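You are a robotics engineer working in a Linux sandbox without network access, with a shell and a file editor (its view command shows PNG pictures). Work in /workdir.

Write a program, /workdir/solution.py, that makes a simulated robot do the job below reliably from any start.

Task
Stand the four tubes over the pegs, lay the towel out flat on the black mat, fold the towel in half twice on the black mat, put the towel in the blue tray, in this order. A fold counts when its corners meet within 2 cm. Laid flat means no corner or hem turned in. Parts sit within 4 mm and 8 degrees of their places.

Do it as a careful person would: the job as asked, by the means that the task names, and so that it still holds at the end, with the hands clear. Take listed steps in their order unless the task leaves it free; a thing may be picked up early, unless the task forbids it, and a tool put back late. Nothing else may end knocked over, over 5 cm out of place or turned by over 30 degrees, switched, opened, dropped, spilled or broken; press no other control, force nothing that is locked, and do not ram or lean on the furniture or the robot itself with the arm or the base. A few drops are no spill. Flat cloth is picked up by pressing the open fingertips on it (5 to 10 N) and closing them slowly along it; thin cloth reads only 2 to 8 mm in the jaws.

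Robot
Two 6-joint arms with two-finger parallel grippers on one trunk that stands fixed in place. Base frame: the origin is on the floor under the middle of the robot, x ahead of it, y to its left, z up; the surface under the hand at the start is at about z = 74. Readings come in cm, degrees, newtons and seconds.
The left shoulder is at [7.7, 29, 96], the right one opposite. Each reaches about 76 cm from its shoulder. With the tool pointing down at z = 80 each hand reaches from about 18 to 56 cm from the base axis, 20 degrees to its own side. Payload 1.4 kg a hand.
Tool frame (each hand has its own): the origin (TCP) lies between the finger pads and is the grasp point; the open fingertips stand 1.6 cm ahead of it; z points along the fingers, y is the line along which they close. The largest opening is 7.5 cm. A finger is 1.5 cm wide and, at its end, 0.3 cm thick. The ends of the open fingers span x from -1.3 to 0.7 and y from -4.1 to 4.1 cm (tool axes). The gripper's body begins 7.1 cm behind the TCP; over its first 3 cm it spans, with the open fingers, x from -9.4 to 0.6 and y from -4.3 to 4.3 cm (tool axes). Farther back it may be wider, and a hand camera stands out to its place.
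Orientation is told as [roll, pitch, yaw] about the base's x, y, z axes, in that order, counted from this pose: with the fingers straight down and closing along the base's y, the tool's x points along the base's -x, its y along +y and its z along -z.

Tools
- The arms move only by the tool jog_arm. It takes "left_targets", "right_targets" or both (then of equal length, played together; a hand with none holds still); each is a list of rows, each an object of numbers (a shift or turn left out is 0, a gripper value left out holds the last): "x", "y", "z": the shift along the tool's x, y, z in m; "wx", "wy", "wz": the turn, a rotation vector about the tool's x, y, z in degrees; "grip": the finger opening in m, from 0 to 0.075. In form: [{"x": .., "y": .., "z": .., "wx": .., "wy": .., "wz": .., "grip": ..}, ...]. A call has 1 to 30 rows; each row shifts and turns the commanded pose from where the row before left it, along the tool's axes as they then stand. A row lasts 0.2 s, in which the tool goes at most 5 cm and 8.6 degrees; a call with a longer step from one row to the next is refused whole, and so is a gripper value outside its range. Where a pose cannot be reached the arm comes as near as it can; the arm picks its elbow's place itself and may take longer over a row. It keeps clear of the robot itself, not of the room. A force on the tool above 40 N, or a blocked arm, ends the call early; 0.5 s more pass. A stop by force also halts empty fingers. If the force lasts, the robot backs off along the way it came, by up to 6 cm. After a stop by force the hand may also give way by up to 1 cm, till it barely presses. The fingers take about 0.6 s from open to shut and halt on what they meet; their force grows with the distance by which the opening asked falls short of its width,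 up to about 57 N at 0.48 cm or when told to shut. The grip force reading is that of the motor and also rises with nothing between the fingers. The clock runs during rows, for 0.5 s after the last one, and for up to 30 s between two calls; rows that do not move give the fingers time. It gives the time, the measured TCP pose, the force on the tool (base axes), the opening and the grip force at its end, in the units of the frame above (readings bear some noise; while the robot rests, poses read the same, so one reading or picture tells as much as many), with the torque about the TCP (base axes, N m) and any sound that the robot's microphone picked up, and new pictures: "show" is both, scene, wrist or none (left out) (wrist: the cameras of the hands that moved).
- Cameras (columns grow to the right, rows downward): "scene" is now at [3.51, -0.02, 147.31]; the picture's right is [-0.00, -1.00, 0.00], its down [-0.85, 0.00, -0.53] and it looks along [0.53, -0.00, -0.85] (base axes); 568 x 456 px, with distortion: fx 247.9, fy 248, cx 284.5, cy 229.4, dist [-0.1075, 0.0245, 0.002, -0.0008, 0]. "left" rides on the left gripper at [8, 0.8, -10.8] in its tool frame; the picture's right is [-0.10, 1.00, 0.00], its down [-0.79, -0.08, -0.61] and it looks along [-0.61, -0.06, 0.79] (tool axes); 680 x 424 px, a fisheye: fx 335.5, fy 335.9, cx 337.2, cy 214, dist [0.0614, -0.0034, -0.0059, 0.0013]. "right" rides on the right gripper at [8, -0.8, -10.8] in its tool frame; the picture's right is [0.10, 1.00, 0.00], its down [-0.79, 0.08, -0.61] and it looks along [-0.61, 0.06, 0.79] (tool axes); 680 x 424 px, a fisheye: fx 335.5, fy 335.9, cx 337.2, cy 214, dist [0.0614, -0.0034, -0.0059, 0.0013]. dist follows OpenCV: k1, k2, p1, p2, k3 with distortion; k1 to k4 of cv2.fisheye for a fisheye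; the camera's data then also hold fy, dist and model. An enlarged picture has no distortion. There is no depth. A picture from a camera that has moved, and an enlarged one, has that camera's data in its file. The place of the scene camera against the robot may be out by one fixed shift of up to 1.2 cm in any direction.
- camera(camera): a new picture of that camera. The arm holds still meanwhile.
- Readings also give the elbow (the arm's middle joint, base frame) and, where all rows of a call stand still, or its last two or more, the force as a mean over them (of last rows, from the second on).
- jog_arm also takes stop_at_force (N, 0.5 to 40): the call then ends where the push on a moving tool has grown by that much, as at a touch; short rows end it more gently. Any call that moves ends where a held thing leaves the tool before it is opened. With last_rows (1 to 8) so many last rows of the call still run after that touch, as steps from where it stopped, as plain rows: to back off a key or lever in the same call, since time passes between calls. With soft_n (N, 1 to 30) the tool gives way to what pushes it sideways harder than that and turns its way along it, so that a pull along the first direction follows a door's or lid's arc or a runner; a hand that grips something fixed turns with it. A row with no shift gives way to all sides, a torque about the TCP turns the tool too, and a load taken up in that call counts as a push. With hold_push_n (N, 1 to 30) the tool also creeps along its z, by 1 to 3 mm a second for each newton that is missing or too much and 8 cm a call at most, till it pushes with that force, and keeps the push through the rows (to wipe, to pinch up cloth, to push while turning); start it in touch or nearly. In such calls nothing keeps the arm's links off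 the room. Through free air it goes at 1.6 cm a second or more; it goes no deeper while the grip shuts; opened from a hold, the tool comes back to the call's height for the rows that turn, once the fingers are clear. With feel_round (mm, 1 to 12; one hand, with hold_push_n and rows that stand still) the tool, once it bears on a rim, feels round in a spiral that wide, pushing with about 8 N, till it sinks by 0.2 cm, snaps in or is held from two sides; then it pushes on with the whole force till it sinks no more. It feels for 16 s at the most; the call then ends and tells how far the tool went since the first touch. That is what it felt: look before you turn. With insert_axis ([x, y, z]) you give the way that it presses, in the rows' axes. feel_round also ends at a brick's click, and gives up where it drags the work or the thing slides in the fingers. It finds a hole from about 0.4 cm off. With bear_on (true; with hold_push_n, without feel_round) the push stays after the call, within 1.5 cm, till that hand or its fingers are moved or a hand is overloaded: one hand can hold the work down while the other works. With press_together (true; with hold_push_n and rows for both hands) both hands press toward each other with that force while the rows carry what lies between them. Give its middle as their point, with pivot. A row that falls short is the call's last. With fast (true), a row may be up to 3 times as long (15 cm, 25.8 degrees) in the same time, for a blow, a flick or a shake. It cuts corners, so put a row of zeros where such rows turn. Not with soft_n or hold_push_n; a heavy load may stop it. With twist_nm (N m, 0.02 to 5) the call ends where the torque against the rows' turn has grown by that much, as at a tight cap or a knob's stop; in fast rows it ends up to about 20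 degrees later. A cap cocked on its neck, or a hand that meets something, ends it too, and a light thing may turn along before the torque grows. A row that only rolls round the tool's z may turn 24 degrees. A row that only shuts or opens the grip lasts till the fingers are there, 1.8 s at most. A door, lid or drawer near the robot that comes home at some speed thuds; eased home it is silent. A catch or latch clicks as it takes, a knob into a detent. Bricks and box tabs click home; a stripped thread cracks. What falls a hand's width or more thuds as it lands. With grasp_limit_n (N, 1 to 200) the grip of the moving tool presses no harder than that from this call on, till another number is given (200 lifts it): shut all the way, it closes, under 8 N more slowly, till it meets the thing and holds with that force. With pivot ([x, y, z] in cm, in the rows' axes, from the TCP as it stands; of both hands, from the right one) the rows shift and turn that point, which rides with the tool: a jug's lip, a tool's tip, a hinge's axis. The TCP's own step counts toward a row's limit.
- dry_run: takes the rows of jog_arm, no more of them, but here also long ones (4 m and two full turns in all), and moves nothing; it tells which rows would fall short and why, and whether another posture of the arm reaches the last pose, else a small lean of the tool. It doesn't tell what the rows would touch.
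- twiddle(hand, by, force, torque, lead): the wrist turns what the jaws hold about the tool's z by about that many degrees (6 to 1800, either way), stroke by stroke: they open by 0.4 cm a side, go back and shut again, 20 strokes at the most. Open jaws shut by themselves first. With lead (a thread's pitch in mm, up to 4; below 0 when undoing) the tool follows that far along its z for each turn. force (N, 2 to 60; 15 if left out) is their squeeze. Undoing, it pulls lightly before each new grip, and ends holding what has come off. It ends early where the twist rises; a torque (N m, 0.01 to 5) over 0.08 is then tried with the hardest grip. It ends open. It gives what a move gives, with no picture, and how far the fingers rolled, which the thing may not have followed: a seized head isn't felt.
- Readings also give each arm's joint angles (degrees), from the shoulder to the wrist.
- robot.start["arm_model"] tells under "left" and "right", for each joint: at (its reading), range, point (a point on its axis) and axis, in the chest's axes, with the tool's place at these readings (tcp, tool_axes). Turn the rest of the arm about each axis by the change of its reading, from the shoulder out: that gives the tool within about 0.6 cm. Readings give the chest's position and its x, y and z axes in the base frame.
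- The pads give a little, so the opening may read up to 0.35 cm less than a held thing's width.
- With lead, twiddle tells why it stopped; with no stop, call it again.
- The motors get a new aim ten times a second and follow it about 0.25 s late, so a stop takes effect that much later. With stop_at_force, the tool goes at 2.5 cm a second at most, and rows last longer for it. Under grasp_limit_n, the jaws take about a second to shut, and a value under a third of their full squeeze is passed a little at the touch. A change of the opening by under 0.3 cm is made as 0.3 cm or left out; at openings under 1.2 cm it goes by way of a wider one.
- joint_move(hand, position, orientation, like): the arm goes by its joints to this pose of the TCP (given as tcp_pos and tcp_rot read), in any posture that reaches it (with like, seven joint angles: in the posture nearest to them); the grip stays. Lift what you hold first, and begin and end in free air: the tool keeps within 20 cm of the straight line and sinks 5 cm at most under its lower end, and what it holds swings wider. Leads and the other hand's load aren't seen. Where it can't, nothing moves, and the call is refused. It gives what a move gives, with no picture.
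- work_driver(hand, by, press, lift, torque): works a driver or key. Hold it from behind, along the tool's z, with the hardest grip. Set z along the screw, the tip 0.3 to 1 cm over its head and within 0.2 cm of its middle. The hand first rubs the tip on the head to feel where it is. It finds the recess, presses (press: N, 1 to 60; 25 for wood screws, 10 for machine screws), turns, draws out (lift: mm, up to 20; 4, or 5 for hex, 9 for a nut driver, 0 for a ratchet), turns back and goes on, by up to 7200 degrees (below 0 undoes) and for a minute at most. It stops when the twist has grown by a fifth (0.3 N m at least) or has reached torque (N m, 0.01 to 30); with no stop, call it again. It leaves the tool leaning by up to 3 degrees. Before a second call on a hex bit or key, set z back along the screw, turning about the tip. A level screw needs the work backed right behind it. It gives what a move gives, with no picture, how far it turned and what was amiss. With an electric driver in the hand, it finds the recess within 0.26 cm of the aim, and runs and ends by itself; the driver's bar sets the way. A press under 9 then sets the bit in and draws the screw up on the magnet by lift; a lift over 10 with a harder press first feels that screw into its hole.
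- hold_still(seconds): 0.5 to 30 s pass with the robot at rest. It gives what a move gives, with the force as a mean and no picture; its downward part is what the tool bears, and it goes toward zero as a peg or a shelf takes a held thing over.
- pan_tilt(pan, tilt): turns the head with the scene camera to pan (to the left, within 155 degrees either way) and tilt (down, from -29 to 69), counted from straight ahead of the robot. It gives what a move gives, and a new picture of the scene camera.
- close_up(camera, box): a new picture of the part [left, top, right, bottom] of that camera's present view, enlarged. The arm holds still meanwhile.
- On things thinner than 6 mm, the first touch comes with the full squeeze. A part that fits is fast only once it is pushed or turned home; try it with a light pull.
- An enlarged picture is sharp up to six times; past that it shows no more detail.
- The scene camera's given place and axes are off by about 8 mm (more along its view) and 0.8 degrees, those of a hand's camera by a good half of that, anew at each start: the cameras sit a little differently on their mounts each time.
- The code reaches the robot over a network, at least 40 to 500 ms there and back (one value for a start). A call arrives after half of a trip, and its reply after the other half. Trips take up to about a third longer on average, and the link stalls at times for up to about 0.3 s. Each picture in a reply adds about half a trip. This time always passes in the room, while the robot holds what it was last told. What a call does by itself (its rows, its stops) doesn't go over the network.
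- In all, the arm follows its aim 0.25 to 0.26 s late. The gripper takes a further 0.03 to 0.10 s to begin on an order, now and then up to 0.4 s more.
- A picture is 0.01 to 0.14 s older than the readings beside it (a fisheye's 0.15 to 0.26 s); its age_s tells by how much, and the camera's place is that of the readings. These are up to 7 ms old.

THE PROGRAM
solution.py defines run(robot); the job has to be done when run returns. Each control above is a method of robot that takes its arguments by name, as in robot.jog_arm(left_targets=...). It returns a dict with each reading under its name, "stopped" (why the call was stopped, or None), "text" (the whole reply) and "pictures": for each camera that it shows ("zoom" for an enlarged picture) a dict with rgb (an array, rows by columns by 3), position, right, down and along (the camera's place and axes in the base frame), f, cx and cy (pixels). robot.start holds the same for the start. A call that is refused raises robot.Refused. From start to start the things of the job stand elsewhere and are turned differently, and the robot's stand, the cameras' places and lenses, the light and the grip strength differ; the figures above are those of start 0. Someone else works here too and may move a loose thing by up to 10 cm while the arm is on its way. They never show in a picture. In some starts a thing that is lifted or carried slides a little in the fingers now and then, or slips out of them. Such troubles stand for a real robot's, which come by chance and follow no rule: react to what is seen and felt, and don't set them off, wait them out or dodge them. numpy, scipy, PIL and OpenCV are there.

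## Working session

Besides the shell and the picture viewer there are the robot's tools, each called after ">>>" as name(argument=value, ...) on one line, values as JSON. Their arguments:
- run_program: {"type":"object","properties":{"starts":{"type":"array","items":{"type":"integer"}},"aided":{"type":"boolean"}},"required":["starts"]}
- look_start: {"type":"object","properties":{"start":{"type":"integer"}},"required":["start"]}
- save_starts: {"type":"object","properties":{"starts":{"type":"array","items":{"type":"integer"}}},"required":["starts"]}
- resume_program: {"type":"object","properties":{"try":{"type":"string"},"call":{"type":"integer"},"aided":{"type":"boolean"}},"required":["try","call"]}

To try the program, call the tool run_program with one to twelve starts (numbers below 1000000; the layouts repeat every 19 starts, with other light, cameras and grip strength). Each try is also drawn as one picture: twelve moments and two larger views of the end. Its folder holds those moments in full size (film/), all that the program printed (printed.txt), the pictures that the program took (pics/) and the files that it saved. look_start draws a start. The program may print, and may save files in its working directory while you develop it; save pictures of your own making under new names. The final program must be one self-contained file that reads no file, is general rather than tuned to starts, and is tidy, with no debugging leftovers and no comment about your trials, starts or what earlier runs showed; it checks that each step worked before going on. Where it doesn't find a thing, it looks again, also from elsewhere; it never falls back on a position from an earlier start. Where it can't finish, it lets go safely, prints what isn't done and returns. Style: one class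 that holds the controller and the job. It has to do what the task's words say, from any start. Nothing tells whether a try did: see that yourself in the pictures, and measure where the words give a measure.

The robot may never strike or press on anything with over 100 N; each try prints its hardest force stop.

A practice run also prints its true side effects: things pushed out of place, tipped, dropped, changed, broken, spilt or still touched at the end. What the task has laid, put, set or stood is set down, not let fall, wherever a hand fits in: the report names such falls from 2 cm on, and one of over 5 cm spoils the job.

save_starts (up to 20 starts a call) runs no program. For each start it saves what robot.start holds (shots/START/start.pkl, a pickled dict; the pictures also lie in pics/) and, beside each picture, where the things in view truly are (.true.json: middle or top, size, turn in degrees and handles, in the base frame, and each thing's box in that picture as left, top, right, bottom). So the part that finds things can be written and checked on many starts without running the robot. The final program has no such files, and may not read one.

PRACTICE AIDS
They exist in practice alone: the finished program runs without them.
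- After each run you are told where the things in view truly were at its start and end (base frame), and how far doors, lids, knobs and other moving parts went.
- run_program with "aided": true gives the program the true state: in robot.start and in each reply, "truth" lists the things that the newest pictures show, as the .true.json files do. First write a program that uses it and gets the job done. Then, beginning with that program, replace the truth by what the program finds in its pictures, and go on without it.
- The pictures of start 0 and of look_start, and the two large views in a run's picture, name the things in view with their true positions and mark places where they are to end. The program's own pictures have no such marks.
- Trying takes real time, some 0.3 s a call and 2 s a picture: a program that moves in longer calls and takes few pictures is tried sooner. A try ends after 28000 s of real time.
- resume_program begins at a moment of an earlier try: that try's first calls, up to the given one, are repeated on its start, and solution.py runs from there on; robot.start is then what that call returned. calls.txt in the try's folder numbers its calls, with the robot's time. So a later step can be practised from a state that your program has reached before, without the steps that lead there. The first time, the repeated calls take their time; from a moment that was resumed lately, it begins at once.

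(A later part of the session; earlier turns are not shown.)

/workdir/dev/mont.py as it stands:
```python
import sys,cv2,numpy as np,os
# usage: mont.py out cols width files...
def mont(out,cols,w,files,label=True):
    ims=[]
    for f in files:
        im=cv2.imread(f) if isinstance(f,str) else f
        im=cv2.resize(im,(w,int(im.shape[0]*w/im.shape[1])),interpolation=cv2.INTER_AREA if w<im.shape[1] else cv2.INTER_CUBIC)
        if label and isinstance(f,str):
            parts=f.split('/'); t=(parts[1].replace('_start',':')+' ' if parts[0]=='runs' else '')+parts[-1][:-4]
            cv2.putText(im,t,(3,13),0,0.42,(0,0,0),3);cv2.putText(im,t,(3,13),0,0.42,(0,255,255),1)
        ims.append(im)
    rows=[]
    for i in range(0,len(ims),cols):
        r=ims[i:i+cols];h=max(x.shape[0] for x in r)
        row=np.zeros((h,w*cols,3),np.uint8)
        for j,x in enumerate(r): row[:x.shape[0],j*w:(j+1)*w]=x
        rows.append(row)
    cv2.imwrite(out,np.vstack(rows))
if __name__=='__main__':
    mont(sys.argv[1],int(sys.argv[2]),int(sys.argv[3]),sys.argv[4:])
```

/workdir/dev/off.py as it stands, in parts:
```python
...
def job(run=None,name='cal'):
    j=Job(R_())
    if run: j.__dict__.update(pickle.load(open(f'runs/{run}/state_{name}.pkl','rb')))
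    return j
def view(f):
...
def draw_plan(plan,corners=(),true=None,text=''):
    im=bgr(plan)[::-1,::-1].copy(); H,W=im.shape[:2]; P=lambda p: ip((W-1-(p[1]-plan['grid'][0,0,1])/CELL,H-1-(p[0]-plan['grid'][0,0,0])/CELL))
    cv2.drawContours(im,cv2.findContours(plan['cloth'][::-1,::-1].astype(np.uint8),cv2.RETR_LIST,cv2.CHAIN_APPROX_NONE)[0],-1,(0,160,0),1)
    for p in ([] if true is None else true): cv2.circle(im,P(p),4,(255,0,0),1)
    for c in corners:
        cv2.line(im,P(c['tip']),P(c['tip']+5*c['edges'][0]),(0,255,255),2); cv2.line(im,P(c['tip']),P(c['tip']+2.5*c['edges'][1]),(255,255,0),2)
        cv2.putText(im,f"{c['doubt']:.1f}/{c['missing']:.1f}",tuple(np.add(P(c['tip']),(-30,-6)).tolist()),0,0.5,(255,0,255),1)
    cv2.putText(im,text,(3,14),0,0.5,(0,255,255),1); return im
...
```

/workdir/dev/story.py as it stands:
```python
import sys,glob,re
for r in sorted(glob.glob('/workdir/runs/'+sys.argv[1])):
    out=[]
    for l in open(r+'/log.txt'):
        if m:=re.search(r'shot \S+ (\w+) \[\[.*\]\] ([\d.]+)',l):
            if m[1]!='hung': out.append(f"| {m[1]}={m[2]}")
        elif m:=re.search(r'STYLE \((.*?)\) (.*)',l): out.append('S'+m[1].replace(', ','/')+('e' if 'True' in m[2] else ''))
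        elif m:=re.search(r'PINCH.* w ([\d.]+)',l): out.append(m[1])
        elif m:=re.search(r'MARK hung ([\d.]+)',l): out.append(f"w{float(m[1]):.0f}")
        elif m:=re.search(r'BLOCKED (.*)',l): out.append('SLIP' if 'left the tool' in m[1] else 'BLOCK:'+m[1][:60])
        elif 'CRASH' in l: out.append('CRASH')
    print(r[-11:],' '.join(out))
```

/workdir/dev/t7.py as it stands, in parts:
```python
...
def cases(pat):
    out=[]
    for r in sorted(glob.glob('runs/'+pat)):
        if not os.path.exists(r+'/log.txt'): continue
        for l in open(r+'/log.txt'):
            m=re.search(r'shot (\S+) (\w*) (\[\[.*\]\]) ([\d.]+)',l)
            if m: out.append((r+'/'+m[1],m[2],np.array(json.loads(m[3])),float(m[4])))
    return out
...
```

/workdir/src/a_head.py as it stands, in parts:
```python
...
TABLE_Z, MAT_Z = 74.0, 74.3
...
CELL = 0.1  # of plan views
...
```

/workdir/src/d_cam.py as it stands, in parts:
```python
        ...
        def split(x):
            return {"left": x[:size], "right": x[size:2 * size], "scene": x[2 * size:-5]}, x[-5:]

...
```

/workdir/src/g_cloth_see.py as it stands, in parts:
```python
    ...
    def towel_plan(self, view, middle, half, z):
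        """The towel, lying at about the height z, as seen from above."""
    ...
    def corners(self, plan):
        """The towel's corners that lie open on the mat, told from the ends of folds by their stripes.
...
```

```bash
cd /workdir && cat src/e_tubes_see.py src/f_tubes.py; ls runs | tail -30; cat runs/107*/printed.txt | head -30
```

```text
    # ------------------------------------------------------------ seeing the tubes

    def hull(self, view, profile, foot, axis=UP):
        """Pixels on the rings (height, radius) of a round thing."""
        ring = self.level(np.arange(0, 360, 10)) @ Rotation.align_vectors([axis], [UP])[0].as_matrix().T
        return self.project(view, (foot + profile[:, :1, None] * axis + profile[:, 1:, None] * ring).reshape(-1, 3))

    def amber(self, view):
        """How much more amber than blue each pixel is."""
        _, over_red, over_blue = self.tints(view["rgb"])
        return over_blue - over_red

    def fit_round(self, view, shade, profile, foot, axis, doubt):
        """Fit a round thing to the edges at which a shade falls off: its foot, its axis and how much of it was seen.

        doubt tells how far off its position and its two tilts may be.
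        """
        square = Rotation.align_vectors([axis], [UP])[0].as_matrix()

        def placed(x):
            return foot + x[:3], square @ self.turn([*x[3:], 0]) @ UP

        per_cm, x = view["f"] / self.length(foot - view["place"][0]), np.zeros(5)
        colours = np.sqrt(np.moveaxis(cv2.GaussianBlur(view["rgb"], (0, 0), 1), -1, 0) / GREY)
        for reach in (1.2, 0.6, 0.3, 0.15, 0.1):
            pixels = self.hull(view, profile, *placed(x))
            order = cv2.convexHull(pixels.astype(np.float32), returnPoints=False).ravel()
            sides = np.diff(pixels[np.r_[order, order[0]]], axis=0)
            way = np.r_[0, np.cumsum(self.length(sides))]
            side, part = np.divmod(np.interp(np.arange(100) / 100 * way[-1], way, np.arange(len(way))), 1)
            side = side.astype(int)
            out = self.unit(sides[side]) @ [[0, -1], [1, 0]]

            def rim(x):
                corners = self.hull(view, profile, *placed(x))[order]
                return corners[side] + part[:, None] * (np.roll(corners, -1, 0) - corners)[side]

            steps = np.arange(-reach, reach, 0.02) * per_cm
            lines = rim(x)[:, None] + steps[:, None] * out[:, None]
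            values = [ndimage.map_coordinates(image, lines.T[::-1], order=1, cval=np.nan).T for image in (shade, *colours)]
            fall, *changes = np.nan_to_num(-ndimage.gaussian_filter1d(values, 1.5, order=1, mode="nearest"))
            if reach < 0.5:
                fall = np.linalg.norm(changes, axis=0) * np.linspace(0.7, 1.3, len(steps))
            edges, seen = lines[np.arange(100), fall.argmax(1)], fall.max(1) > min(0.025, 0.6 * np.median(fall.max(1)))

            def misses(x):
                miss = ((rim(x) - edges) * out).sum(1)[seen] / per_cm / (reach / 4)
                return np.r_[0.25 * miss / (1 + miss ** 2) ** 0.35, x / doubt]

            x = least_squares(misses, x, method="lm", ftol=1e-4).x
        return *placed(x), np.mean(seen & (np.abs(((rim(x) - edges) * out).sum(1)) < 0.04 * per_cm))

    def fit_tube(self, view, foot, axis=UP, doubt=(1, 1, 0.01, 0.01, 0.01)):
        """Foot, axis and share seen of a tube that is near the given place, or None if there is none."""
        amber = self.amber(view)
        foot, axis, seen = self.fit_round(view, np.clip(amber, 0, 1.3), TUBE, foot, axis, doubt)
        return (foot, axis, seen) if self.share(view, amber > 0.6, foot + np.outer(range(1, 7), axis)) > 0.3 else None

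    def fit_peg(self, view, foot, doubt=(1, 1, 0.01, 0.01, 0.01), reach=0.0):
        """The foot of a free peg that is near the given place, sought that far around; None if there is none."""
        blue = -self.amber(view)
        shifts = np.stack(self.every(*[np.arange(-reach, reach + 0.1, 0.2)] * 2, [0]), -1)
        body = (np.linspace(0.2, 3.3, 6)[:, None, None] * UP + 0.6 * self.level(np.arange(0, 360, 60))).reshape(-1, 3)
        foot = foot + shifts[np.argmax(self.share(view, blue > 0.5, foot + shifts[:, None] + body) - 0.03 * self.length(shifts))]
        foot = self.fit_round(view, np.clip(blue, -0.2, 1), PEG, foot, UP, doubt)[0]
        return foot if self.share(view, blue > 0.5, foot + np.outer([1.3, 2, 2.6, 3.2], UP)) > 0.45 else None

    def find_pegs(self, view):
        """The feet of the four pegs, told from the drainer's white base; none if that is not seen."""
        light, over_red, over_blue = self.tints(view["rgb"])
        table, around = self.table_top(view)
        white = (light > 1.3 * np.median(light[table])) & (np.abs(over_red) < 0.1) & (np.abs(over_blue) < 0.17)
        base = self.largest(ndimage.binary_opening(white & around, iterations=2))
        if not base.any():
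            return []
        points = self.at_height(view, np.argwhere(base)[:, ::-1], BASE_Z - 0.4)[:, :2].astype(np.float32)
        middle, size, yaw = cv2.minAreaRect(points)
        if not 10 < min(size) <= max(size) < 14.5:
            return []
        return list([*middle, BASE_Z] + PEG_SPACING / np.sqrt(2) * self.level(yaw + np.arange(45, 360, 90)))

    def share(self, view, mask, points):
        """Which share of sets of points a mask covers."""
        pixels = np.moveaxis(self.project(view, points), -1, 0)[::-1]
        return ndimage.map_coordinates(mask.astype(np.float32), pixels, order=1).mean(-1)

    def see_tubes(self):
        """A new look at the bench: the free pegs, and the feet of the tubes that stand on the table."""
        x, y = self.every(np.arange(17, 82, 0.3), self.mat[1] - np.arange(8, 47, 0.3))
        grid = np.c_[x, y, np.full(len(x), TABLE_Z)]
        view = self.close_look(self.overview, np.r_[grid, grid + 8 * UP])
        amber, (_, over_red, over_blue) = self.amber(view), self.tints(view["rgb"])
        brown = ndimage.binary_closing((over_red < -0.22) & (amber > 0.7), iterations=2)
        glass = np.where(brown, 1, np.where(amber > 0.12, 0.45, -1))
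        inner = (np.arange(0.8, 6, 1)[:, None, None] * UP + 0.7 * self.level(np.arange(0, 360, 60))).reshape(-1, 3)
        spots, free, tubes, self.obstacles = self.find_pegs(view), [], [], []

        def explain(foot):
            foot = (self.fit_tube(view, foot) or [foot])[0]
            hull = cv2.convexHull(self.hull(view, TUBE + [0, 0.15], foot).astype(np.int32))
            cv2.fillConvexPoly(glass, hull, 0.4)
            self.obstacles.append((*foot[:2], TUBE[0, 1], foot[2] + TUBE[-1, 0]))
            return foot

        for spot in spots:
            foot = self.fit_peg(view, spot)
            if foot is not None:
                free.append(foot)
                self.obstacles.append((*foot[:2], PEG[0, 1], BASE_Z + PEG[-1, 0]))
            elif self.share(view, brown, spot + inner[6:]) > 0.5:
                explain(spot)
        covered = len(self.obstacles) - len(free)
        grid = grid[self.share(view, brown, grid[:, None] + 2 * UP) * self.share(view, self.table_top(view)[1], grid[:, None]) > 0]
        for _ in range(4 if len(grid) else 0):
            beyond = self.share(view, glass, grid[:, None] + np.outer([-2.8, 9.3], UP))
            score = self.share(view, glass, grid[:, None] + inner) - 0.05 * beyond
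            if score.max() > 0.56:
                tubes.append(explain(grid[score.argmax()]))
        return dict(covered=covered, pegs=free, tubes=tubes, view=view, glass=glass)

    # ---------------------------------------------------------- handling the tubes

    def tube_grip(self, hand, tube, peg):
        """How to hold a tube so that there is room both where it stands and at its peg.

        Gives a cost, how high the tube is gripped, and the tool's axes at both places.
        """
        height, lean, heading = np.meshgrid((3.8, 4.5, 5.2), range(-30, 61, 5), range(-120, 121, 10), indexing="ij")
        frames, costs = self.axes(heading, lean), []
        for foot in (tube, peg):
            bearing, low = self.bearing(hand, foot), foot + height[..., None] * UP
            room = np.minimum(self.room(hand, (low, frames)), self.room(hand, (low + 6 * UP + 0.5 * self.level(bearing), frames)))
            costs.append(0.1 * np.abs(heading - bearing) + 0.15 * np.abs(lean - 25) + 3 * height + 20 * np.maximum(ROOM - room, 0))
        total = costs[0].min(-1) + costs[1].min(-1)
        best = np.unravel_index(total.argmin(), total.shape)
        return total[best], height[best][0], *(frames[best][cost[best].argmin()] for cost in costs)

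    def wrist_look(self, hand, foot, height):
        """An enlarged picture, from the hand, of what stands that high on a point."""
        return self.close_look(self.look(hand), foot + np.stack(self.every((-2.5, 2.5), (-2.5, 2.5), (-0.5, height)), -1))

    def holds_tube(self, hand):
        return abs(self.now[hand + "_width"] - 2 * TUBE[0, 1]) < 0.5

    def held_tube(self, hand):
        """Foot and axis of the tube in the hand."""
        p, frame = self.pose(hand)
        return p + frame @ self.tube[0], frame @ self.tube[1]

    def note_tube(self, hand, foot, axis):
        p, frame = self.pose(hand)
        self.tube = (foot - p) @ frame, axis @ frame

    def review_tube(self, hand, view):
        """See how the tube sits in the fingers now: it may have slid or swung."""
        (p, frame), (foot, axis), fits = self.pose(hand), self.tube, []
        for slid, swung in ((0, 0), (1.2, 0), (2.4, 0), (-1.2, 0), (0, 13), (0, 26), (0, -13), (0, -26)):
            axes = frame @ self.about(1, swung)
            fit = self.fit_tube(view, p + axes @ (foot - slid * axis), axes @ axis, (0.3, 0.3, 1, 2, 2))
            if fit is not None:
                fits.append((fit[2] - 0.04 * bool(slid) - 0.08 * bool(swung), *fit[:2]))
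        if fits:
            self.note_tube(hand, *max(fits, key=lambda fit: fit[0])[1:])

    def upright(self, foot, frame):
        """The pose, near the given axes, that stands the held tube on a point."""
        frame = Rotation.align_vectors([UP], [frame @ self.tube[1]])[0].as_matrix() @ frame
        return foot - frame @ self.tube[0], frame

    def take_tube(self, hand, foot, height, frame):
        """Look at a tube from the hand and grip it; True if it is then held."""
        self.sweep({hand: (foot + 15 * UP, frame)}, grip=5)
        self.move(hand, (foot + 11 * UP, frame))
        fit = self.fit_tube(self.wrist_look(hand, foot, 7), foot, doubt=(0.5, 0.5, 0.5, 0.01, 0.01))
        if fit is None or fit[2] < 0.2:
            return False
        for above, step in ((9, 2), (height, 1.2)):
            self.move(hand, (fit[0] + above * UP, frame), step=step)
            self.settle(hand)
        self.grip({hand: 0})
        self.note_tube(hand, fit[0], UP)
        self.tube[0][1] = 0
        return self.holds_tube(hand)

    def carry_tube(self, hand, foot, frame):
        """Lift the held tube over all that stands on the table and bring it above a point."""
        top = max(obstacle[3] for obstacle in self.obstacles) + 3.5
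        self.move(hand, self.upright(np.r_[self.held_tube(hand)[0][:2], top], self.aim(hand)[1]), step=2)
        self.sweep({hand: self.upright(np.r_[foot[:2], top], frame)})
        self.call("hold_still", seconds=0.5)
        if not self.holds_tube(hand):
            raise Blocked("the tube slipped out of the fingers")
        self.review_tube(hand, self.wrist_look(hand, self.held_tube(hand)[0] - 2 * UP, 9))

    def seat_tube(self, hand, peg, frame):
        """Line the held tube up with a peg and lower it; True if the peg is then well inside it."""
        lean = np.degrees(np.arcsin(-frame[2, 0]))
        in_sight = np.interp(lean, (40, 58), (6, 4.8)) * UP + np.interp(lean, (-25, 20), (4, 0)) * np.cross(frame[:, 1], UP)
        circling = 0.4 * self.level(np.arange(16) * 45) + np.linspace(2.8, 1.3, 16)[:, None] * UP
        for _ in range(3):
            self.move(hand, self.upright(peg + in_sight, frame), step=1.2)
            self.settle(hand, within=0.3)
            view = self.wrist_look(hand, peg, 14)
            peg = self.fit_peg(view, peg, (1, 1, 0.4, 0.01, 0.01), 2)
            if peg is None:
                return False
            self.review_tube(hand, view)
            aim = peg - PEG_BIAS * self.unit(peg - view["place"][0])
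            self.move(hand, self.upright(aim + 4.5 * UP, frame), step=0.6)
            self.settle(hand, within=0.15)
            self.move(hand, *(self.upright(aim + shift, frame) for shift in (2.8 * UP, *circling, UP, -0.5 * UP)), step=0.6)
            self.review_tube(hand, self.wrist_look(hand, peg, 9))
            off = self.held_tube(hand)[0] - peg
            if off[2] < 2.2 and self.length(off[:2]) < 1.2:
                return True
            self.move(hand, self.upright(peg + 5 * UP, frame), step=1.2)
        return False

    def leave_tube(self, hand):
        """Open the fingers and take them up off the tube."""
        p, frame = self.aim(hand)
        self.grip({hand: 4.2})
        self.move(hand, (p + 7 * UP, frame), step=1.5)
        self.tube = None

    def move_tube(self, hand, tube, peg, height, taking, setting):
        """Stand a tube over a peg, or, failing that, back where it was."""
        try:
            if self.take_tube(hand, tube, height, taking):
                self.carry_tube(hand, peg, setting)
                if self.seat_tube(hand, peg, setting):
                    self.leave_tube(hand)
        except Blocked as trouble:
            print("with a tube:", trouble)
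        if self.holds_tube(hand):
            self.carry_tube(hand, tube, taking)
            self.move(hand, self.upright(tube + 2 * UP, taking), step=2)
            self.move(hand, self.upright(tube - 0.5 * UP, taking), step=0.7)
        if self.tube is not None:
            self.leave_tube(hand)

    def draw_drainer(self, hand, peg, tubes):
        """Draw the drainer a little toward the arm by its nearest peg, but not into a tube."""
        _, height, frame, _ = self.tube_grip(hand, peg - 2 * UP, peg - 2 * UP)
        p = peg + (height - 2) * UP
        way = np.clip(self.length(peg - tubes).min() - 6.5, 0, 3.5) * self.level(self.bearing(hand, peg))
        self.sweep({hand: (p + 9 * UP, frame)}, grip=4.2)
        self.move(hand, (p + 4 * UP, frame), (p, frame), step=1.2)
        self.grip({hand: 0})
        self.move(hand, (p - way, frame), step=0.5)
        self.leave_tube(hand)

    def stand_tubes(self, hand="right"):
        """Put tubes on the pegs, the farthest peg first, till all four are seen to be covered."""
        self.squeeze([hand], 40)
        drawn = False
        for _ in range(12):
            self.park(hand)
            bench = self.see_tubes()
            if bench["covered"] < 4 and not (bench["pegs"] and bench["tubes"]):
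                p, frame = self.parked(hand)
                self.sweep({hand: (p - 12 * LEFT, frame)})
                self.call("hold_still", seconds=0.5)
                bench = self.see_tubes()
            if bench["covered"] == 4:
                self.squeeze([hand], 200)
                return
            if not (bench["pegs"] and bench["tubes"]):
                continue
            pegs = sorted(bench["pegs"], key=lambda peg: self.length(peg - ARM_BASE[hand]))
            elbow = self.joints_for(hand, (pegs[-1] + 9 * UP, self.axes(self.bearing(hand, pegs[-1]), 55)))[2]
            if elbow < JOINT_LOW[2] + 6 and not drawn:
                self.draw_drainer(hand, pegs[0], bench["tubes"])
                drawn = True
                continue
            grips = [(*self.tube_grip(hand, tube, pegs[-1]), tube) for tube in bench["tubes"]]
            _, *grip, tube = min(grips, key=lambda grip: grip[0] - 0.05 * grip[-1][0])
            self.move_tube(hand, tube, pegs[-1], *grip)
        raise Unfinished("not all of the tubes stand over pegs")

078_start45
079_start45
080_start45
081_start45
082_start45
083_start45
084_start45
085_start45
086_start45
087_start45
088_start45
089_start45
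090_start45
091_start45
092_start45
093_start45
094_start45
095_start45
096_start45
097_start45
098_start45
099_start45
100_start45
101_start45
102_start45
103_start45
104_start45
105_start45
106_start45
107_start45
```

```bash
cd /workdir && python3 - <<'E'
exec(open('dev/off.py').read())
v=view(sorted(glob.glob('runs/107_start45/v/*_z.png'))[-1])
for t in v['truth']: print(t)
E
cat dev/t7.py; python3 dev/story.py '065*' | cut -c1-420; ls runs/107_start45; cat runs/107_start45/printed.txt
```

```text
{'name': 'peg drainer', 'centre': [55.0, -24.6, 76.5], 'size': [11.5, 11.5, 5.0], 'yaw': -86.0, 'tilt': 0, 'foot_top_z': [74.0, 79.0]}
{'name': 'rinsed tube', 'centre': [61.5, -34.4, 77.3], 'size': [2.7, 2.7, 6.5], 'yaw': -159.0, 'tilt': 0, 'foot_top_z': [74.0, 80.5]}
{'name': 'rinsed tube', 'centre': [44.9, -22.8, 77.3], 'size': [2.7, 2.7, 6.5], 'yaw': 165.0, 'tilt': 0, 'foot_top_z': [74.0, 80.5]}
{'name': 'rinsed tube', 'centre': [37.8, -25.8, 77.3], 'size': [2.7, 2.7, 6.5], 'yaw': -52.0, 'tilt': 0, 'foot_top_z': [74.0, 80.5]}
{'name': 'rinsed tube', 'centre': [35.7, -33.3, 77.3], 'size': [2.7, 2.7, 6.5], 'yaw': -124.0, 'tilt': 0, 'foot_top_z': [74.0, 80.5]}
{'name': 'towel', 'centre': [34.0, 40.4, 74.9], 'corners': [[38.5, 30.8, 74.7], [41.6, 47.2, 74.6], [28.0, 49.6, 75.1], [27.2, 32.4, 74.9]], 'top_z': 76.5, 'own_corners': [[27.2, 32.4, 74.9], [27.1, 35.7, 75.6], [27.1, 34.6, 76.5], [26.3, 33.7, 75.7]], 'lies_open': 0.29}
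{'name': 'black mat', 'top': [43.0, 3.5, 74.3], 'size': [41.6, 35.6], 'yaw': -90.0}
{'name': 'tray', 'top': [33.5, 39.2, 74.4], 'size': [21.4, 17.4], 'yaw': -93.0}
{'name': 'blue tray', 'centre': [33.5, 39.2, 75.1], 'size': [22.0, 18.0, 2.2], 'yaw': -93.0, 'tilt': 0, 'foot_top_z': [74.0, 76.2]}
{'name': 'low tub', 'centre': [55.8, 40.6, 76.0], 'size': [19.0, 16.0, 4.0], 'yaw': -88.0, 'tilt': 0, 'foot_top_z': [74.0, 78.0]}
exec(open('/workdir/dev/off.py').read())
import re
def cases(pat):
    out=[]
    for r in sorted(glob.glob('runs/'+pat)):
        if not os.path.exists(r+'/log.txt'): continue
        for l in open(r+'/log.txt'):
            m=re.search(r'shot (\S+) (\w*) (\[\[.*\]\]) ([\d.]+)',l)
            if m: out.append((r+'/'+m[1],m[2],np.array(json.loads(m[3])),float(m[4])))
    return out
if __name__=='__main__':
    j=job(); ims=[]
    C=[c for c in cases('026*') if c[1]=='trail'][:8]+[c for c in cases('026_start4[0257]') if c[1]=='pass1']
    for f,tag,c,o in C:
        v=view(f); rgb,grid=j.plan_view(v,v['mat'][:2],(19,23)); im=rgb[:,:,::-1].copy()
        for k,p in enumerate(c):
            q=ip(((p[:2]-grid[0,0,:2])/CELL)[::-1]); cv2.circle(im,q,4,(255,0,0),1); cv2.putText(im,str(k),(q[0]+5,q[1]),0,0.5,(255,100,0),1)
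        ims.append(im[::-1,::-1].copy() if 0 else im)
    mont('pics/m.png',4,460,ims)
065_start38 | see=0.31 | see=0.34 0.26 0.32 w27 | see=0.49 0.4 0.23 w27 | see=0.43 0.38 0.24 w29 | see=0.56 0.21 0.26 w32 | see=0.63 SLIP | see=0.59 0.34 0.23 w31 | see=0.74 0.2 0.2 w26 | see=0.61 0.18 0.27 w32 | see=0.54 0.2 0.34 w27 | see=0.42 0.16 0.2 w23 | see=0.65 0.15 0.27 w19 | see=0.92 0.18 0.16 w31 | see=0.98 0.18 0.16 w32 CRASH
065_start39 | see=0.31 | see=0.34 0.22 0.2 w25 | see=0.37 0.37 0.22 w24 | see=0.64 0.25 0.17 w34 | see=0.77 0.18 0.18 w31 | see=0.96 0.25 0.22 w31 | see=1.0 0.19 0.14 w31 | see=0.99 0.19 0.22 w32 | see=1.0 0.18 0.16 w32 | see=0.99 0.2 0.22 | fold1=0.51 0.28 | fold2=0.29
065_start40 | see=0.3 | see=0.38 0.23 0.23 w28 | see=0.46 0.23 0.29 w27 | see=0.37 0.25 0.18 w29 | see=0.59 0.16 0.22 w28 | see=0.98 0.2 0.22 w31 | see=0.99 0.16 0.2 w31 | see=1.0 0.2 0.22 w31 | see=0.99 0.14 0.23 w31 | see=1.0 0.22 0.14 w31 | see=0.98 0.22 0.2 w31 | see=0.99 0.2 0.22 w31 | see=0.99 0.16 0.25 w31 | see=1.0 0.22 0.22 | fold1=0.54 0.27 | fold2=0.27
065_start41 | see=0.31 | see=0.37 0.32 0.2 w29 | see=0.51 BLOCK:a pose was out of reach | see=0.51 0.23 0.22 w24 | see=0.75 SLIP | see=0.75 0.22 0.18 w22 | see=0.85 0.2 0.21 w31 | see=0.99 SLIP | see=0.99 0.21 0.22 w30 | see=0.95 0.22 0.21 w31 | see=0.99 0.2 0.29 w31 | see=0.94 0.24 0.23 w31 | see=0.99 0.24 0.23 w31 | see=0.92 0.25 0.28 w31 CRASH
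065_start42 | see=0.31 | see=0.33 0.57 0.21 w25 | see=0.4 0.19 0.21 w27 | see=0.89 0.19 0.19 w29 | see=0.97 0.19 0.21 w31 | see=0.96 0.19 0.21 w30 | see=0.96 0.21 0.19 w31 | see=0.98 0.17 0.23 w31 BLOCK:stopped in row 3 (left hand): the force on the tool passed i | see=0.99 0.21 0.21 w31 | see=1.0 0.19 0.23 w31 | see=0.9 0.21 0.19 w32 | see=1.0 0.15 0.21 w31 | see=0.95 0.21 0.21 w31 | see=0.97 0.21 0.21 w31 CRASH
065_start43 | see=0.31 | see=0.36 0.3 0.26 w25 | see=0.5 0.22 0.22 w41 | see=0.55 0.15 0.18 w31 | see=0.79 0.18 0.15 w28 | see=0.98 CRASH
065_start44 | see=0.31 BLOCK:the fingers got no hold of the towel | see=0.32 | see=0.19 SLIP | see=0.2 0.22 0.29 w22 | see=0.34 0.31 0.29 w31 | see=0.52 0.31 0.42 w28 | see=0.51 0.24 0.18 w30 | see=0.4 SLIP | see=0.4 SLIP | see=0.39 0.2 0.22 w24 | see=0.78 0.18 0.2 w31 | see=0.98 0.22 0.2 w31 | see=0.96 0.29 0.2 w31 | see=0.98 0.2 0.15 w31 CRASH
065_start45 | see=0.3 | see=0.38 0.12 0.16 w38 | see=0.63 0.16 0.2 w32 | see=0.84 0.2 0.2 w31 | see=0.99 0.18 0.2 w31 | see=0.99 0.2 0.24 w31 | see=1.0 0.2 0.2 | fold1=0.54 0.28 | fold2=0.29
065_start46 | see=0.3 | see=0.3 0.27 0.15 w37 | see=0.53 0.21 0.15 w33 | see=0.98 0.27 0.18 w31 | see=1.0 0.15 0.18 w32 | see=1.0 CRASH
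065_start47 | see=0.3 | see=0.41 0.0 0.0 | see=0.42 0.28 0.2 w28 | see=0.63 0.24 0.2 w34 | see=0.61 0.25 0.2 w31 | see=0.63 0.17 0.25 w31 | see=0.98 0.2 0.2 w31 | see=0.99 0.17 0.83 SLIP | see=0.74 0.2 0.27 w31 | see=0.99 0.0 0.15 | see=0.99 0.27 0.18 w31 | see=1.0 0.25 0.22 | fold1=0.54 0.24 | fold2=0.28
calls.txt
film
film.png
log.txt
pics
printed.txt
solution.py
v
```

```bash
cd /workdir && cat > dev/t30.py <<'E'
exec(open('/workdir/dev/t7.py').read().split("if __name__")[0])
def quad(j,plan):
    """lines along 4 edges"""
    pts=plan['grid'][(plan['inside']>0)&(plan['inside']<1.5*CELL)]
    (x,y),size,yaw=cv2.minAreaRect(pts[:,:2].astype(np.float32))
    q=int(round(yaw/90)); yaw-=90*q; half=np.roll(size,q)/2
    return np.array([x,y,yaw,*half])
if __name__=='__main__':
    ims=[]; rows=[]
    for f,tag,c,o in cases('065*'):
        if tag!='see' or o<0.94: continue
        v=view(f); j=job(f.split('/')[1]); z=MAT_Z+0.3
        plan=j.towel_plan(v,j.mat[:2]+[3,0],j.mat[3:]+[6,2.5],z); plan['corners']=j.corners(plan)
        r=quad(j,plan); side=np.linalg.norm(c[:,:2]-np.roll(c[:,:2],-1,0),axis=1)
        n=len(ims); o_=np.argsort(c[:,0]); 
        print(n,f[9:25],o,round(plan['area']),(2*r[3:]).round(1),r[2].round(),side.round(1),(c[o_,2]-MAT_Z).round(1),[round(k['missing'],1) for k in plan['corners']])
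        im=draw_plan(plan,[],c,f'{n} {o}'); ims.append(im[60:,:])
    mont('pics/m.png',6,330,ims[:24]); mont('pics/m2.png',6,330,ims[24:])
E
python3 dev/t30.py
```

```text
0 start38/v/0380_s 0.98 835 [27.2 33.7] 1.0 [32.8 23.2 31.4 24.5] [0.2 0.1 0.1 0.1] [np.float64(0.1), np.float64(0.6), np.float64(1.5)]
1 start39/v/0183_s 0.96 831 [26.3 34.5] -6.0 [33.2 25.7 32.8 24.9] [0.1 0.1 0.3 0.1] [np.float64(-0.0), np.float64(0.1), np.float64(-0.1), np.float64(0.2)]
2 start39/v/0207_s 1.0 847 [26.2 34.7] 0.0 [32.8 24.7 33.  25.3] [0.8 1.3 0.4 0.9] [np.float64(0.1), np.float64(0.1), np.float64(-0.0), np.float64(-0.1)]
3 start39/v/0233_s 0.99 844 [26.3 34.9] -3.0 [33.2 25.1 32.4 25.3] [0.1 0.6 0.7 0.1] [np.float64(-0.1), np.float64(0.2), np.float64(0.4), np.float64(0.3)]
4 start39/v/0258_s 1.0 849 [26.1 34.7] 0.0 [33.6 25.  32.9 25.1] [1.  1.2 1.1 0.1] [np.float64(-0.0), np.float64(-0.1), np.float64(-0.1), np.float64(0.5)]
5 start39/v/0284_s 0.99 853 [26.3 35.2] -4.0 [33.7 25.3 32.6 25.4] [0.1 0.2 0.6 0.1] [np.float64(-0.2), np.float64(0.1), np.float64(0.3), np.float64(0.4)]
6 start40/v/0176_s 0.98 830 [26.7 33.7] -1.0 [32.4 25.8 33.2 24.6] [0.1 1.3 0.1 0.1] [np.float64(0.2), np.float64(0.3), np.float64(0.3), np.float64(0.6)]
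7 start40/v/0202_s 0.99 844 [26.7 34.7] -1.0 [33.3 25.  31.9 23.6] [1.3 0.8 1.  0.1] [np.float64(-0.1), np.float64(0.2), np.float64(0.6), np.float64(0.3)]
8 start40/v/0227_s 1.0 850 [26.7 34.8] -2.0 [32.4 24.7 33.3 25.8] [0.1 1.7 0.1 0.1] [np.float64(0.3), np.float64(-0.3), np.float64(0.4), np.float64(0.4)]
9 start40/v/0252_s 0.99 839 [26.6 34.7] -1.0 [33.3 24.7 31.6 24.2] [1.3 0.7 0.6 0.7] [np.float64(0.1), np.float64(0.4), np.float64(0.7), np.float64(0.2)]
10 start40/v/0278_s 1.0 850 [26.3 34.7] -1.0 [32.2 24.5 32.2 24.9] [0.7 1.6 0.1 0.1] [np.float64(0.3), np.float64(-0.0), np.float64(1.0)]
11 start40/v/0304_s 0.98 822 [26.2 34.6] -4.0 [32.8 24.3 31.8 24.4] [0.9 1.2 0.6 1. ] [np.float64(-0.1), np.float64(0.2), np.float64(0.9), np.float64(0.1)]
12 start40/v/0330_s 0.99 845 [26.3 34.3] -1.0 [32.4 24.7 32.7 24.6] [0.6 0.8 0.1 0.1] [np.float64(0.2), np.float64(-0.0), np.float64(0.7), np.float64(0.3)]
13 start40/v/0356_s 0.99 843 [26.8 34.7] 1.0 [33.1 23.6 32.1 24.8] [1.3 1.  0.3 0.7] [np.float64(-0.2), np.float64(0.2), np.float64(0.5)]
14 start40/v/0382_s 1.0 857 [26.4 34.4] 1.0 [32.8 25.4 33.1 25.1] [0.2 1.  0.1 0.1] [np.float64(0.3), np.float64(0.7), np.float64(0.1), np.float64(0.7)]
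15 start41/v/0227_s 0.99 847 [26.5 34.3] -1.0 [32.7 25.9 31.6 24.2] [0.1 1.2 0.4 0.1] [np.float64(0.1), np.float64(0.2), np.float64(0.4), np.float64(1.0)]
16 start41/v/0248_s 0.99 845 [26.5 34.8] -1.0 [32.9 24.6 31.6 24. ] [0.1 1.2 0.2 0.7] [np.float64(0.1), np.float64(0.2), np.float64(0.3), np.float64(1.1)]
17 start41/v/0274_s 0.95 805 [25.6 35.9] 6.0 [31.4 22.6 32.8 25.7] [1.2 0.1 0.  0.1] [np.float64(-0.0), np.float64(0.3), np.float64(1.1)]
18 start41/v/0300_s 0.99 843 [26.7 34.9] 0.0 [32.5 24.9 31.9 24.6] [1.6 0.3 1.3 0.1] [np.float64(0.3), np.float64(0.1), np.float64(0.1), np.float64(0.2)]
19 start41/v/0326_s 0.94 789 [24.9 35.1] 5.0 [33.3 22.6 32.4 24.1] [ 1.3  1.1 -0.1  0.1] [np.float64(0.4), np.float64(0.8), np.float64(-0.2), np.float64(0.1)]
20 start41/v/0351_s 0.99 840 [26.2 35. ] 2.0 [33.8 24.6 31.4 25.1] [0.7 1.6 0.3 0.3] [np.float64(-0.1), np.float64(0.2), np.float64(0.3), np.float64(0.7)]
21 start42/v/0149_s 0.97 829 [26.  35.1] 1.0 [32.  23.7 33.  25.6] [0.6 1.7 0.  0.1] [np.float64(0.3), np.float64(0.5), np.float64(0.1), np.float64(1.0)]
22 start42/v/0173_s 0.96 816 [26.  34.4] 3.0 [32.2 23.7 32.4 24.9] [0.7 1.4 0.2 0.3] [np.float64(0.3), np.float64(0.6), np.float64(0.1)]
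23 start42/v/0197_s 0.96 819 [26.1 34.6] 5.0 [31.8 23.1 33.  25.1] [ 1.2  0.9 -0.2  0.1] [np.float64(0.3), np.float64(0.3), np.float64(0.7), np.float64(1.1)]
24 start42/v/0221_s 0.98 833 [26.5 34.3] -3.0 [32.6 24.9 32.1 24.6] [1.3 1.3 0.4 0.1] [np.float64(0.1), np.float64(0.7), np.float64(1.1), np.float64(0.1)]
25 start42/v/0249_s 0.99 834 [26.2 34. ] 9.0 [31.6 23.7 33.  24.3] [ 0.4  1.2 -0.2  0.1] [np.float64(0.4), np.float64(0.5), np.float64(0.1), np.float64(0.6)]
26 start42/v/0274_s 1.0 842 [26.7 34.4] 0.0 [32.2 23.7 32.8 24.5] [1.3 1.3 0.1 0.4] [np.float64(0.3), np.float64(0.3), np.float64(1.1)]
27 start42/v/0322_s 1.0 842 [26.8 34.6] -1.0 [32.  23.9 33.3 24.6] [1.4 1.4 0.1 0.3] [np.float64(0.2), np.float64(1.2), np.float64(0.1)]
28 start42/v/0346_s 0.95 811 [26.  34.4] 6.0 [30.8 22.2 33.6 24.2] [ 0.9  1.2 -0.1  0.1] [np.float64(0.4), np.float64(0.3), np.float64(0.2), np.float64(1.1)]
29 start42/v/0370_s 0.97 826 [26.3 34.5] -1.0 [31.3 24.1 33.  24.2] [0.8 1.3 0.1 0.2] [np.float64(0.4), np.float64(1.3), np.float64(-0.2)]
30 start43/v/0180_s 0.98 853 [26.5 35. ] 2.0 [33.6 25.1 32.4 25.8] [0.1 1.3 0.4 0.7] [np.float64(-0.1), np.float64(-0.2), np.float64(0.1), np.float64(0.3)]
31 start44/v/0313_s 0.98 842 [26.7 34.3] 0.0 [30.9 23.8 33.2 25.6] [0.1 0.1 2.1 0.1] [np.float64(0.4), np.float64(0.3), np.float64(0.1), np.float64(-0.1)]
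32 start44/v/0338_s 0.96 822 [26.1 33.9] 1.0 [30.8 23.6 31.6 24.5] [0.5 0.1 2.1 0.1] [np.float64(0.3), np.float64(0.1), np.float64(0.1), np.float64(0.9)]
33 start44/v/0362_s 0.98 833 [26.8 34.7] 0.0 [31.9 25.5 32.9 25.2] [0.6 0.7 1.  0.6] [np.float64(-0.1), np.float64(-0.2), np.float64(0.4), np.float64(0.5)]
34 start45/v/0155_s 0.99 840 [26.4 34. ] -3.0 [32.6 24.7 33.3 25.1] [0.9 1.3 0.1 0.3] [np.float64(0.1), np.float64(0.4), np.float64(0.7), np.float64(0.3)]
35 start45/v/0180_s 0.99 844 [26.8 34.2] -2.0 [33.7 25.2 33.  24.5] [0.1 1.4 0.2 0.2] [np.float64(0.2), np.float64(0.1), np.float64(0.4), np.float64(0.4)]
36 start45/v/0205_s 1.0 854 [26.7 34.3] 1.0 [33.5 24.9 33.3 25.4] [0.7 1.3 0.1 0.1] [np.float64(0.0), np.float64(-0.1), np.float64(0.2), np.float64(0.3)]
37 start46/v/0135_s 0.98 859 [26.6 35. ] -1.0 [33.7 24.1 32.4 25.7] [0.8 1.  0.7 0.1] [np.float64(0.2), np.float64(0.3), np.float64(0.6), np.float64(0.2)]
38 start46/v/0159_s 1.0 863 [26.6 34.8] 2.0 [32.9 24.7 33.2 25.7] [1.  0.1 0.1 1. ] [np.float64(0.2), np.float64(0.2), np.float64(0.5), np.float64(0.1)]
39 start46/v/0186_s 1.0 863 [26.7 34.9] -3.0 [33.5 25.2 32.6 25.9] [0.7 0.5 0.6 0.2] [np.float64(0.2), np.float64(0.2), np.float64(0.1), np.float64(0.2)]
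40 start47/v/0196_s 0.98 841 [26.5 35. ] -1.0 [33.  24.8 33.7 25.7] [0.5 0.4 0.7 0.1] [np.float64(0.2), np.float64(-0.2), np.float64(0.1), np.float64(0.1)]
41 start47/v/0220_s 0.99 839 [26.6 35.3] 0.0 [33.8 25.3 32.6 24.6] [0.6 1.3 0.9 0.1] [np.float64(0.2), np.float64(-0.3), np.float64(0.2), np.float64(0.1)]
42 start47/v/0268_s 0.99 844 [26.5 34.8] -3.0 [33.1 25.  32.8 24.8] [1.2 0.7 1.1 0.6] [np.float64(0.1), np.float64(-0.2), np.float64(0.4), np.float64(0.3)]
43 start47/v/0286_s 0.99 842 [26.4 34.7] -3.0 [33.3 24.5 33.  24.2] [1.2 0.5 1.1 0.2] [np.float64(0.1), np.float64(0.4), np.float64(0.3), np.float64(0.3)]
44 start47/v/0312_s 1.0 859 [26.6 35.1] 0.0 [33.7 25.  33.5 24.8] [1.1 0.1 0.5 0.1] [np.float64(-0.1), np.float64(0.2), np.float64(0.4), np.float64(0.3)]
```

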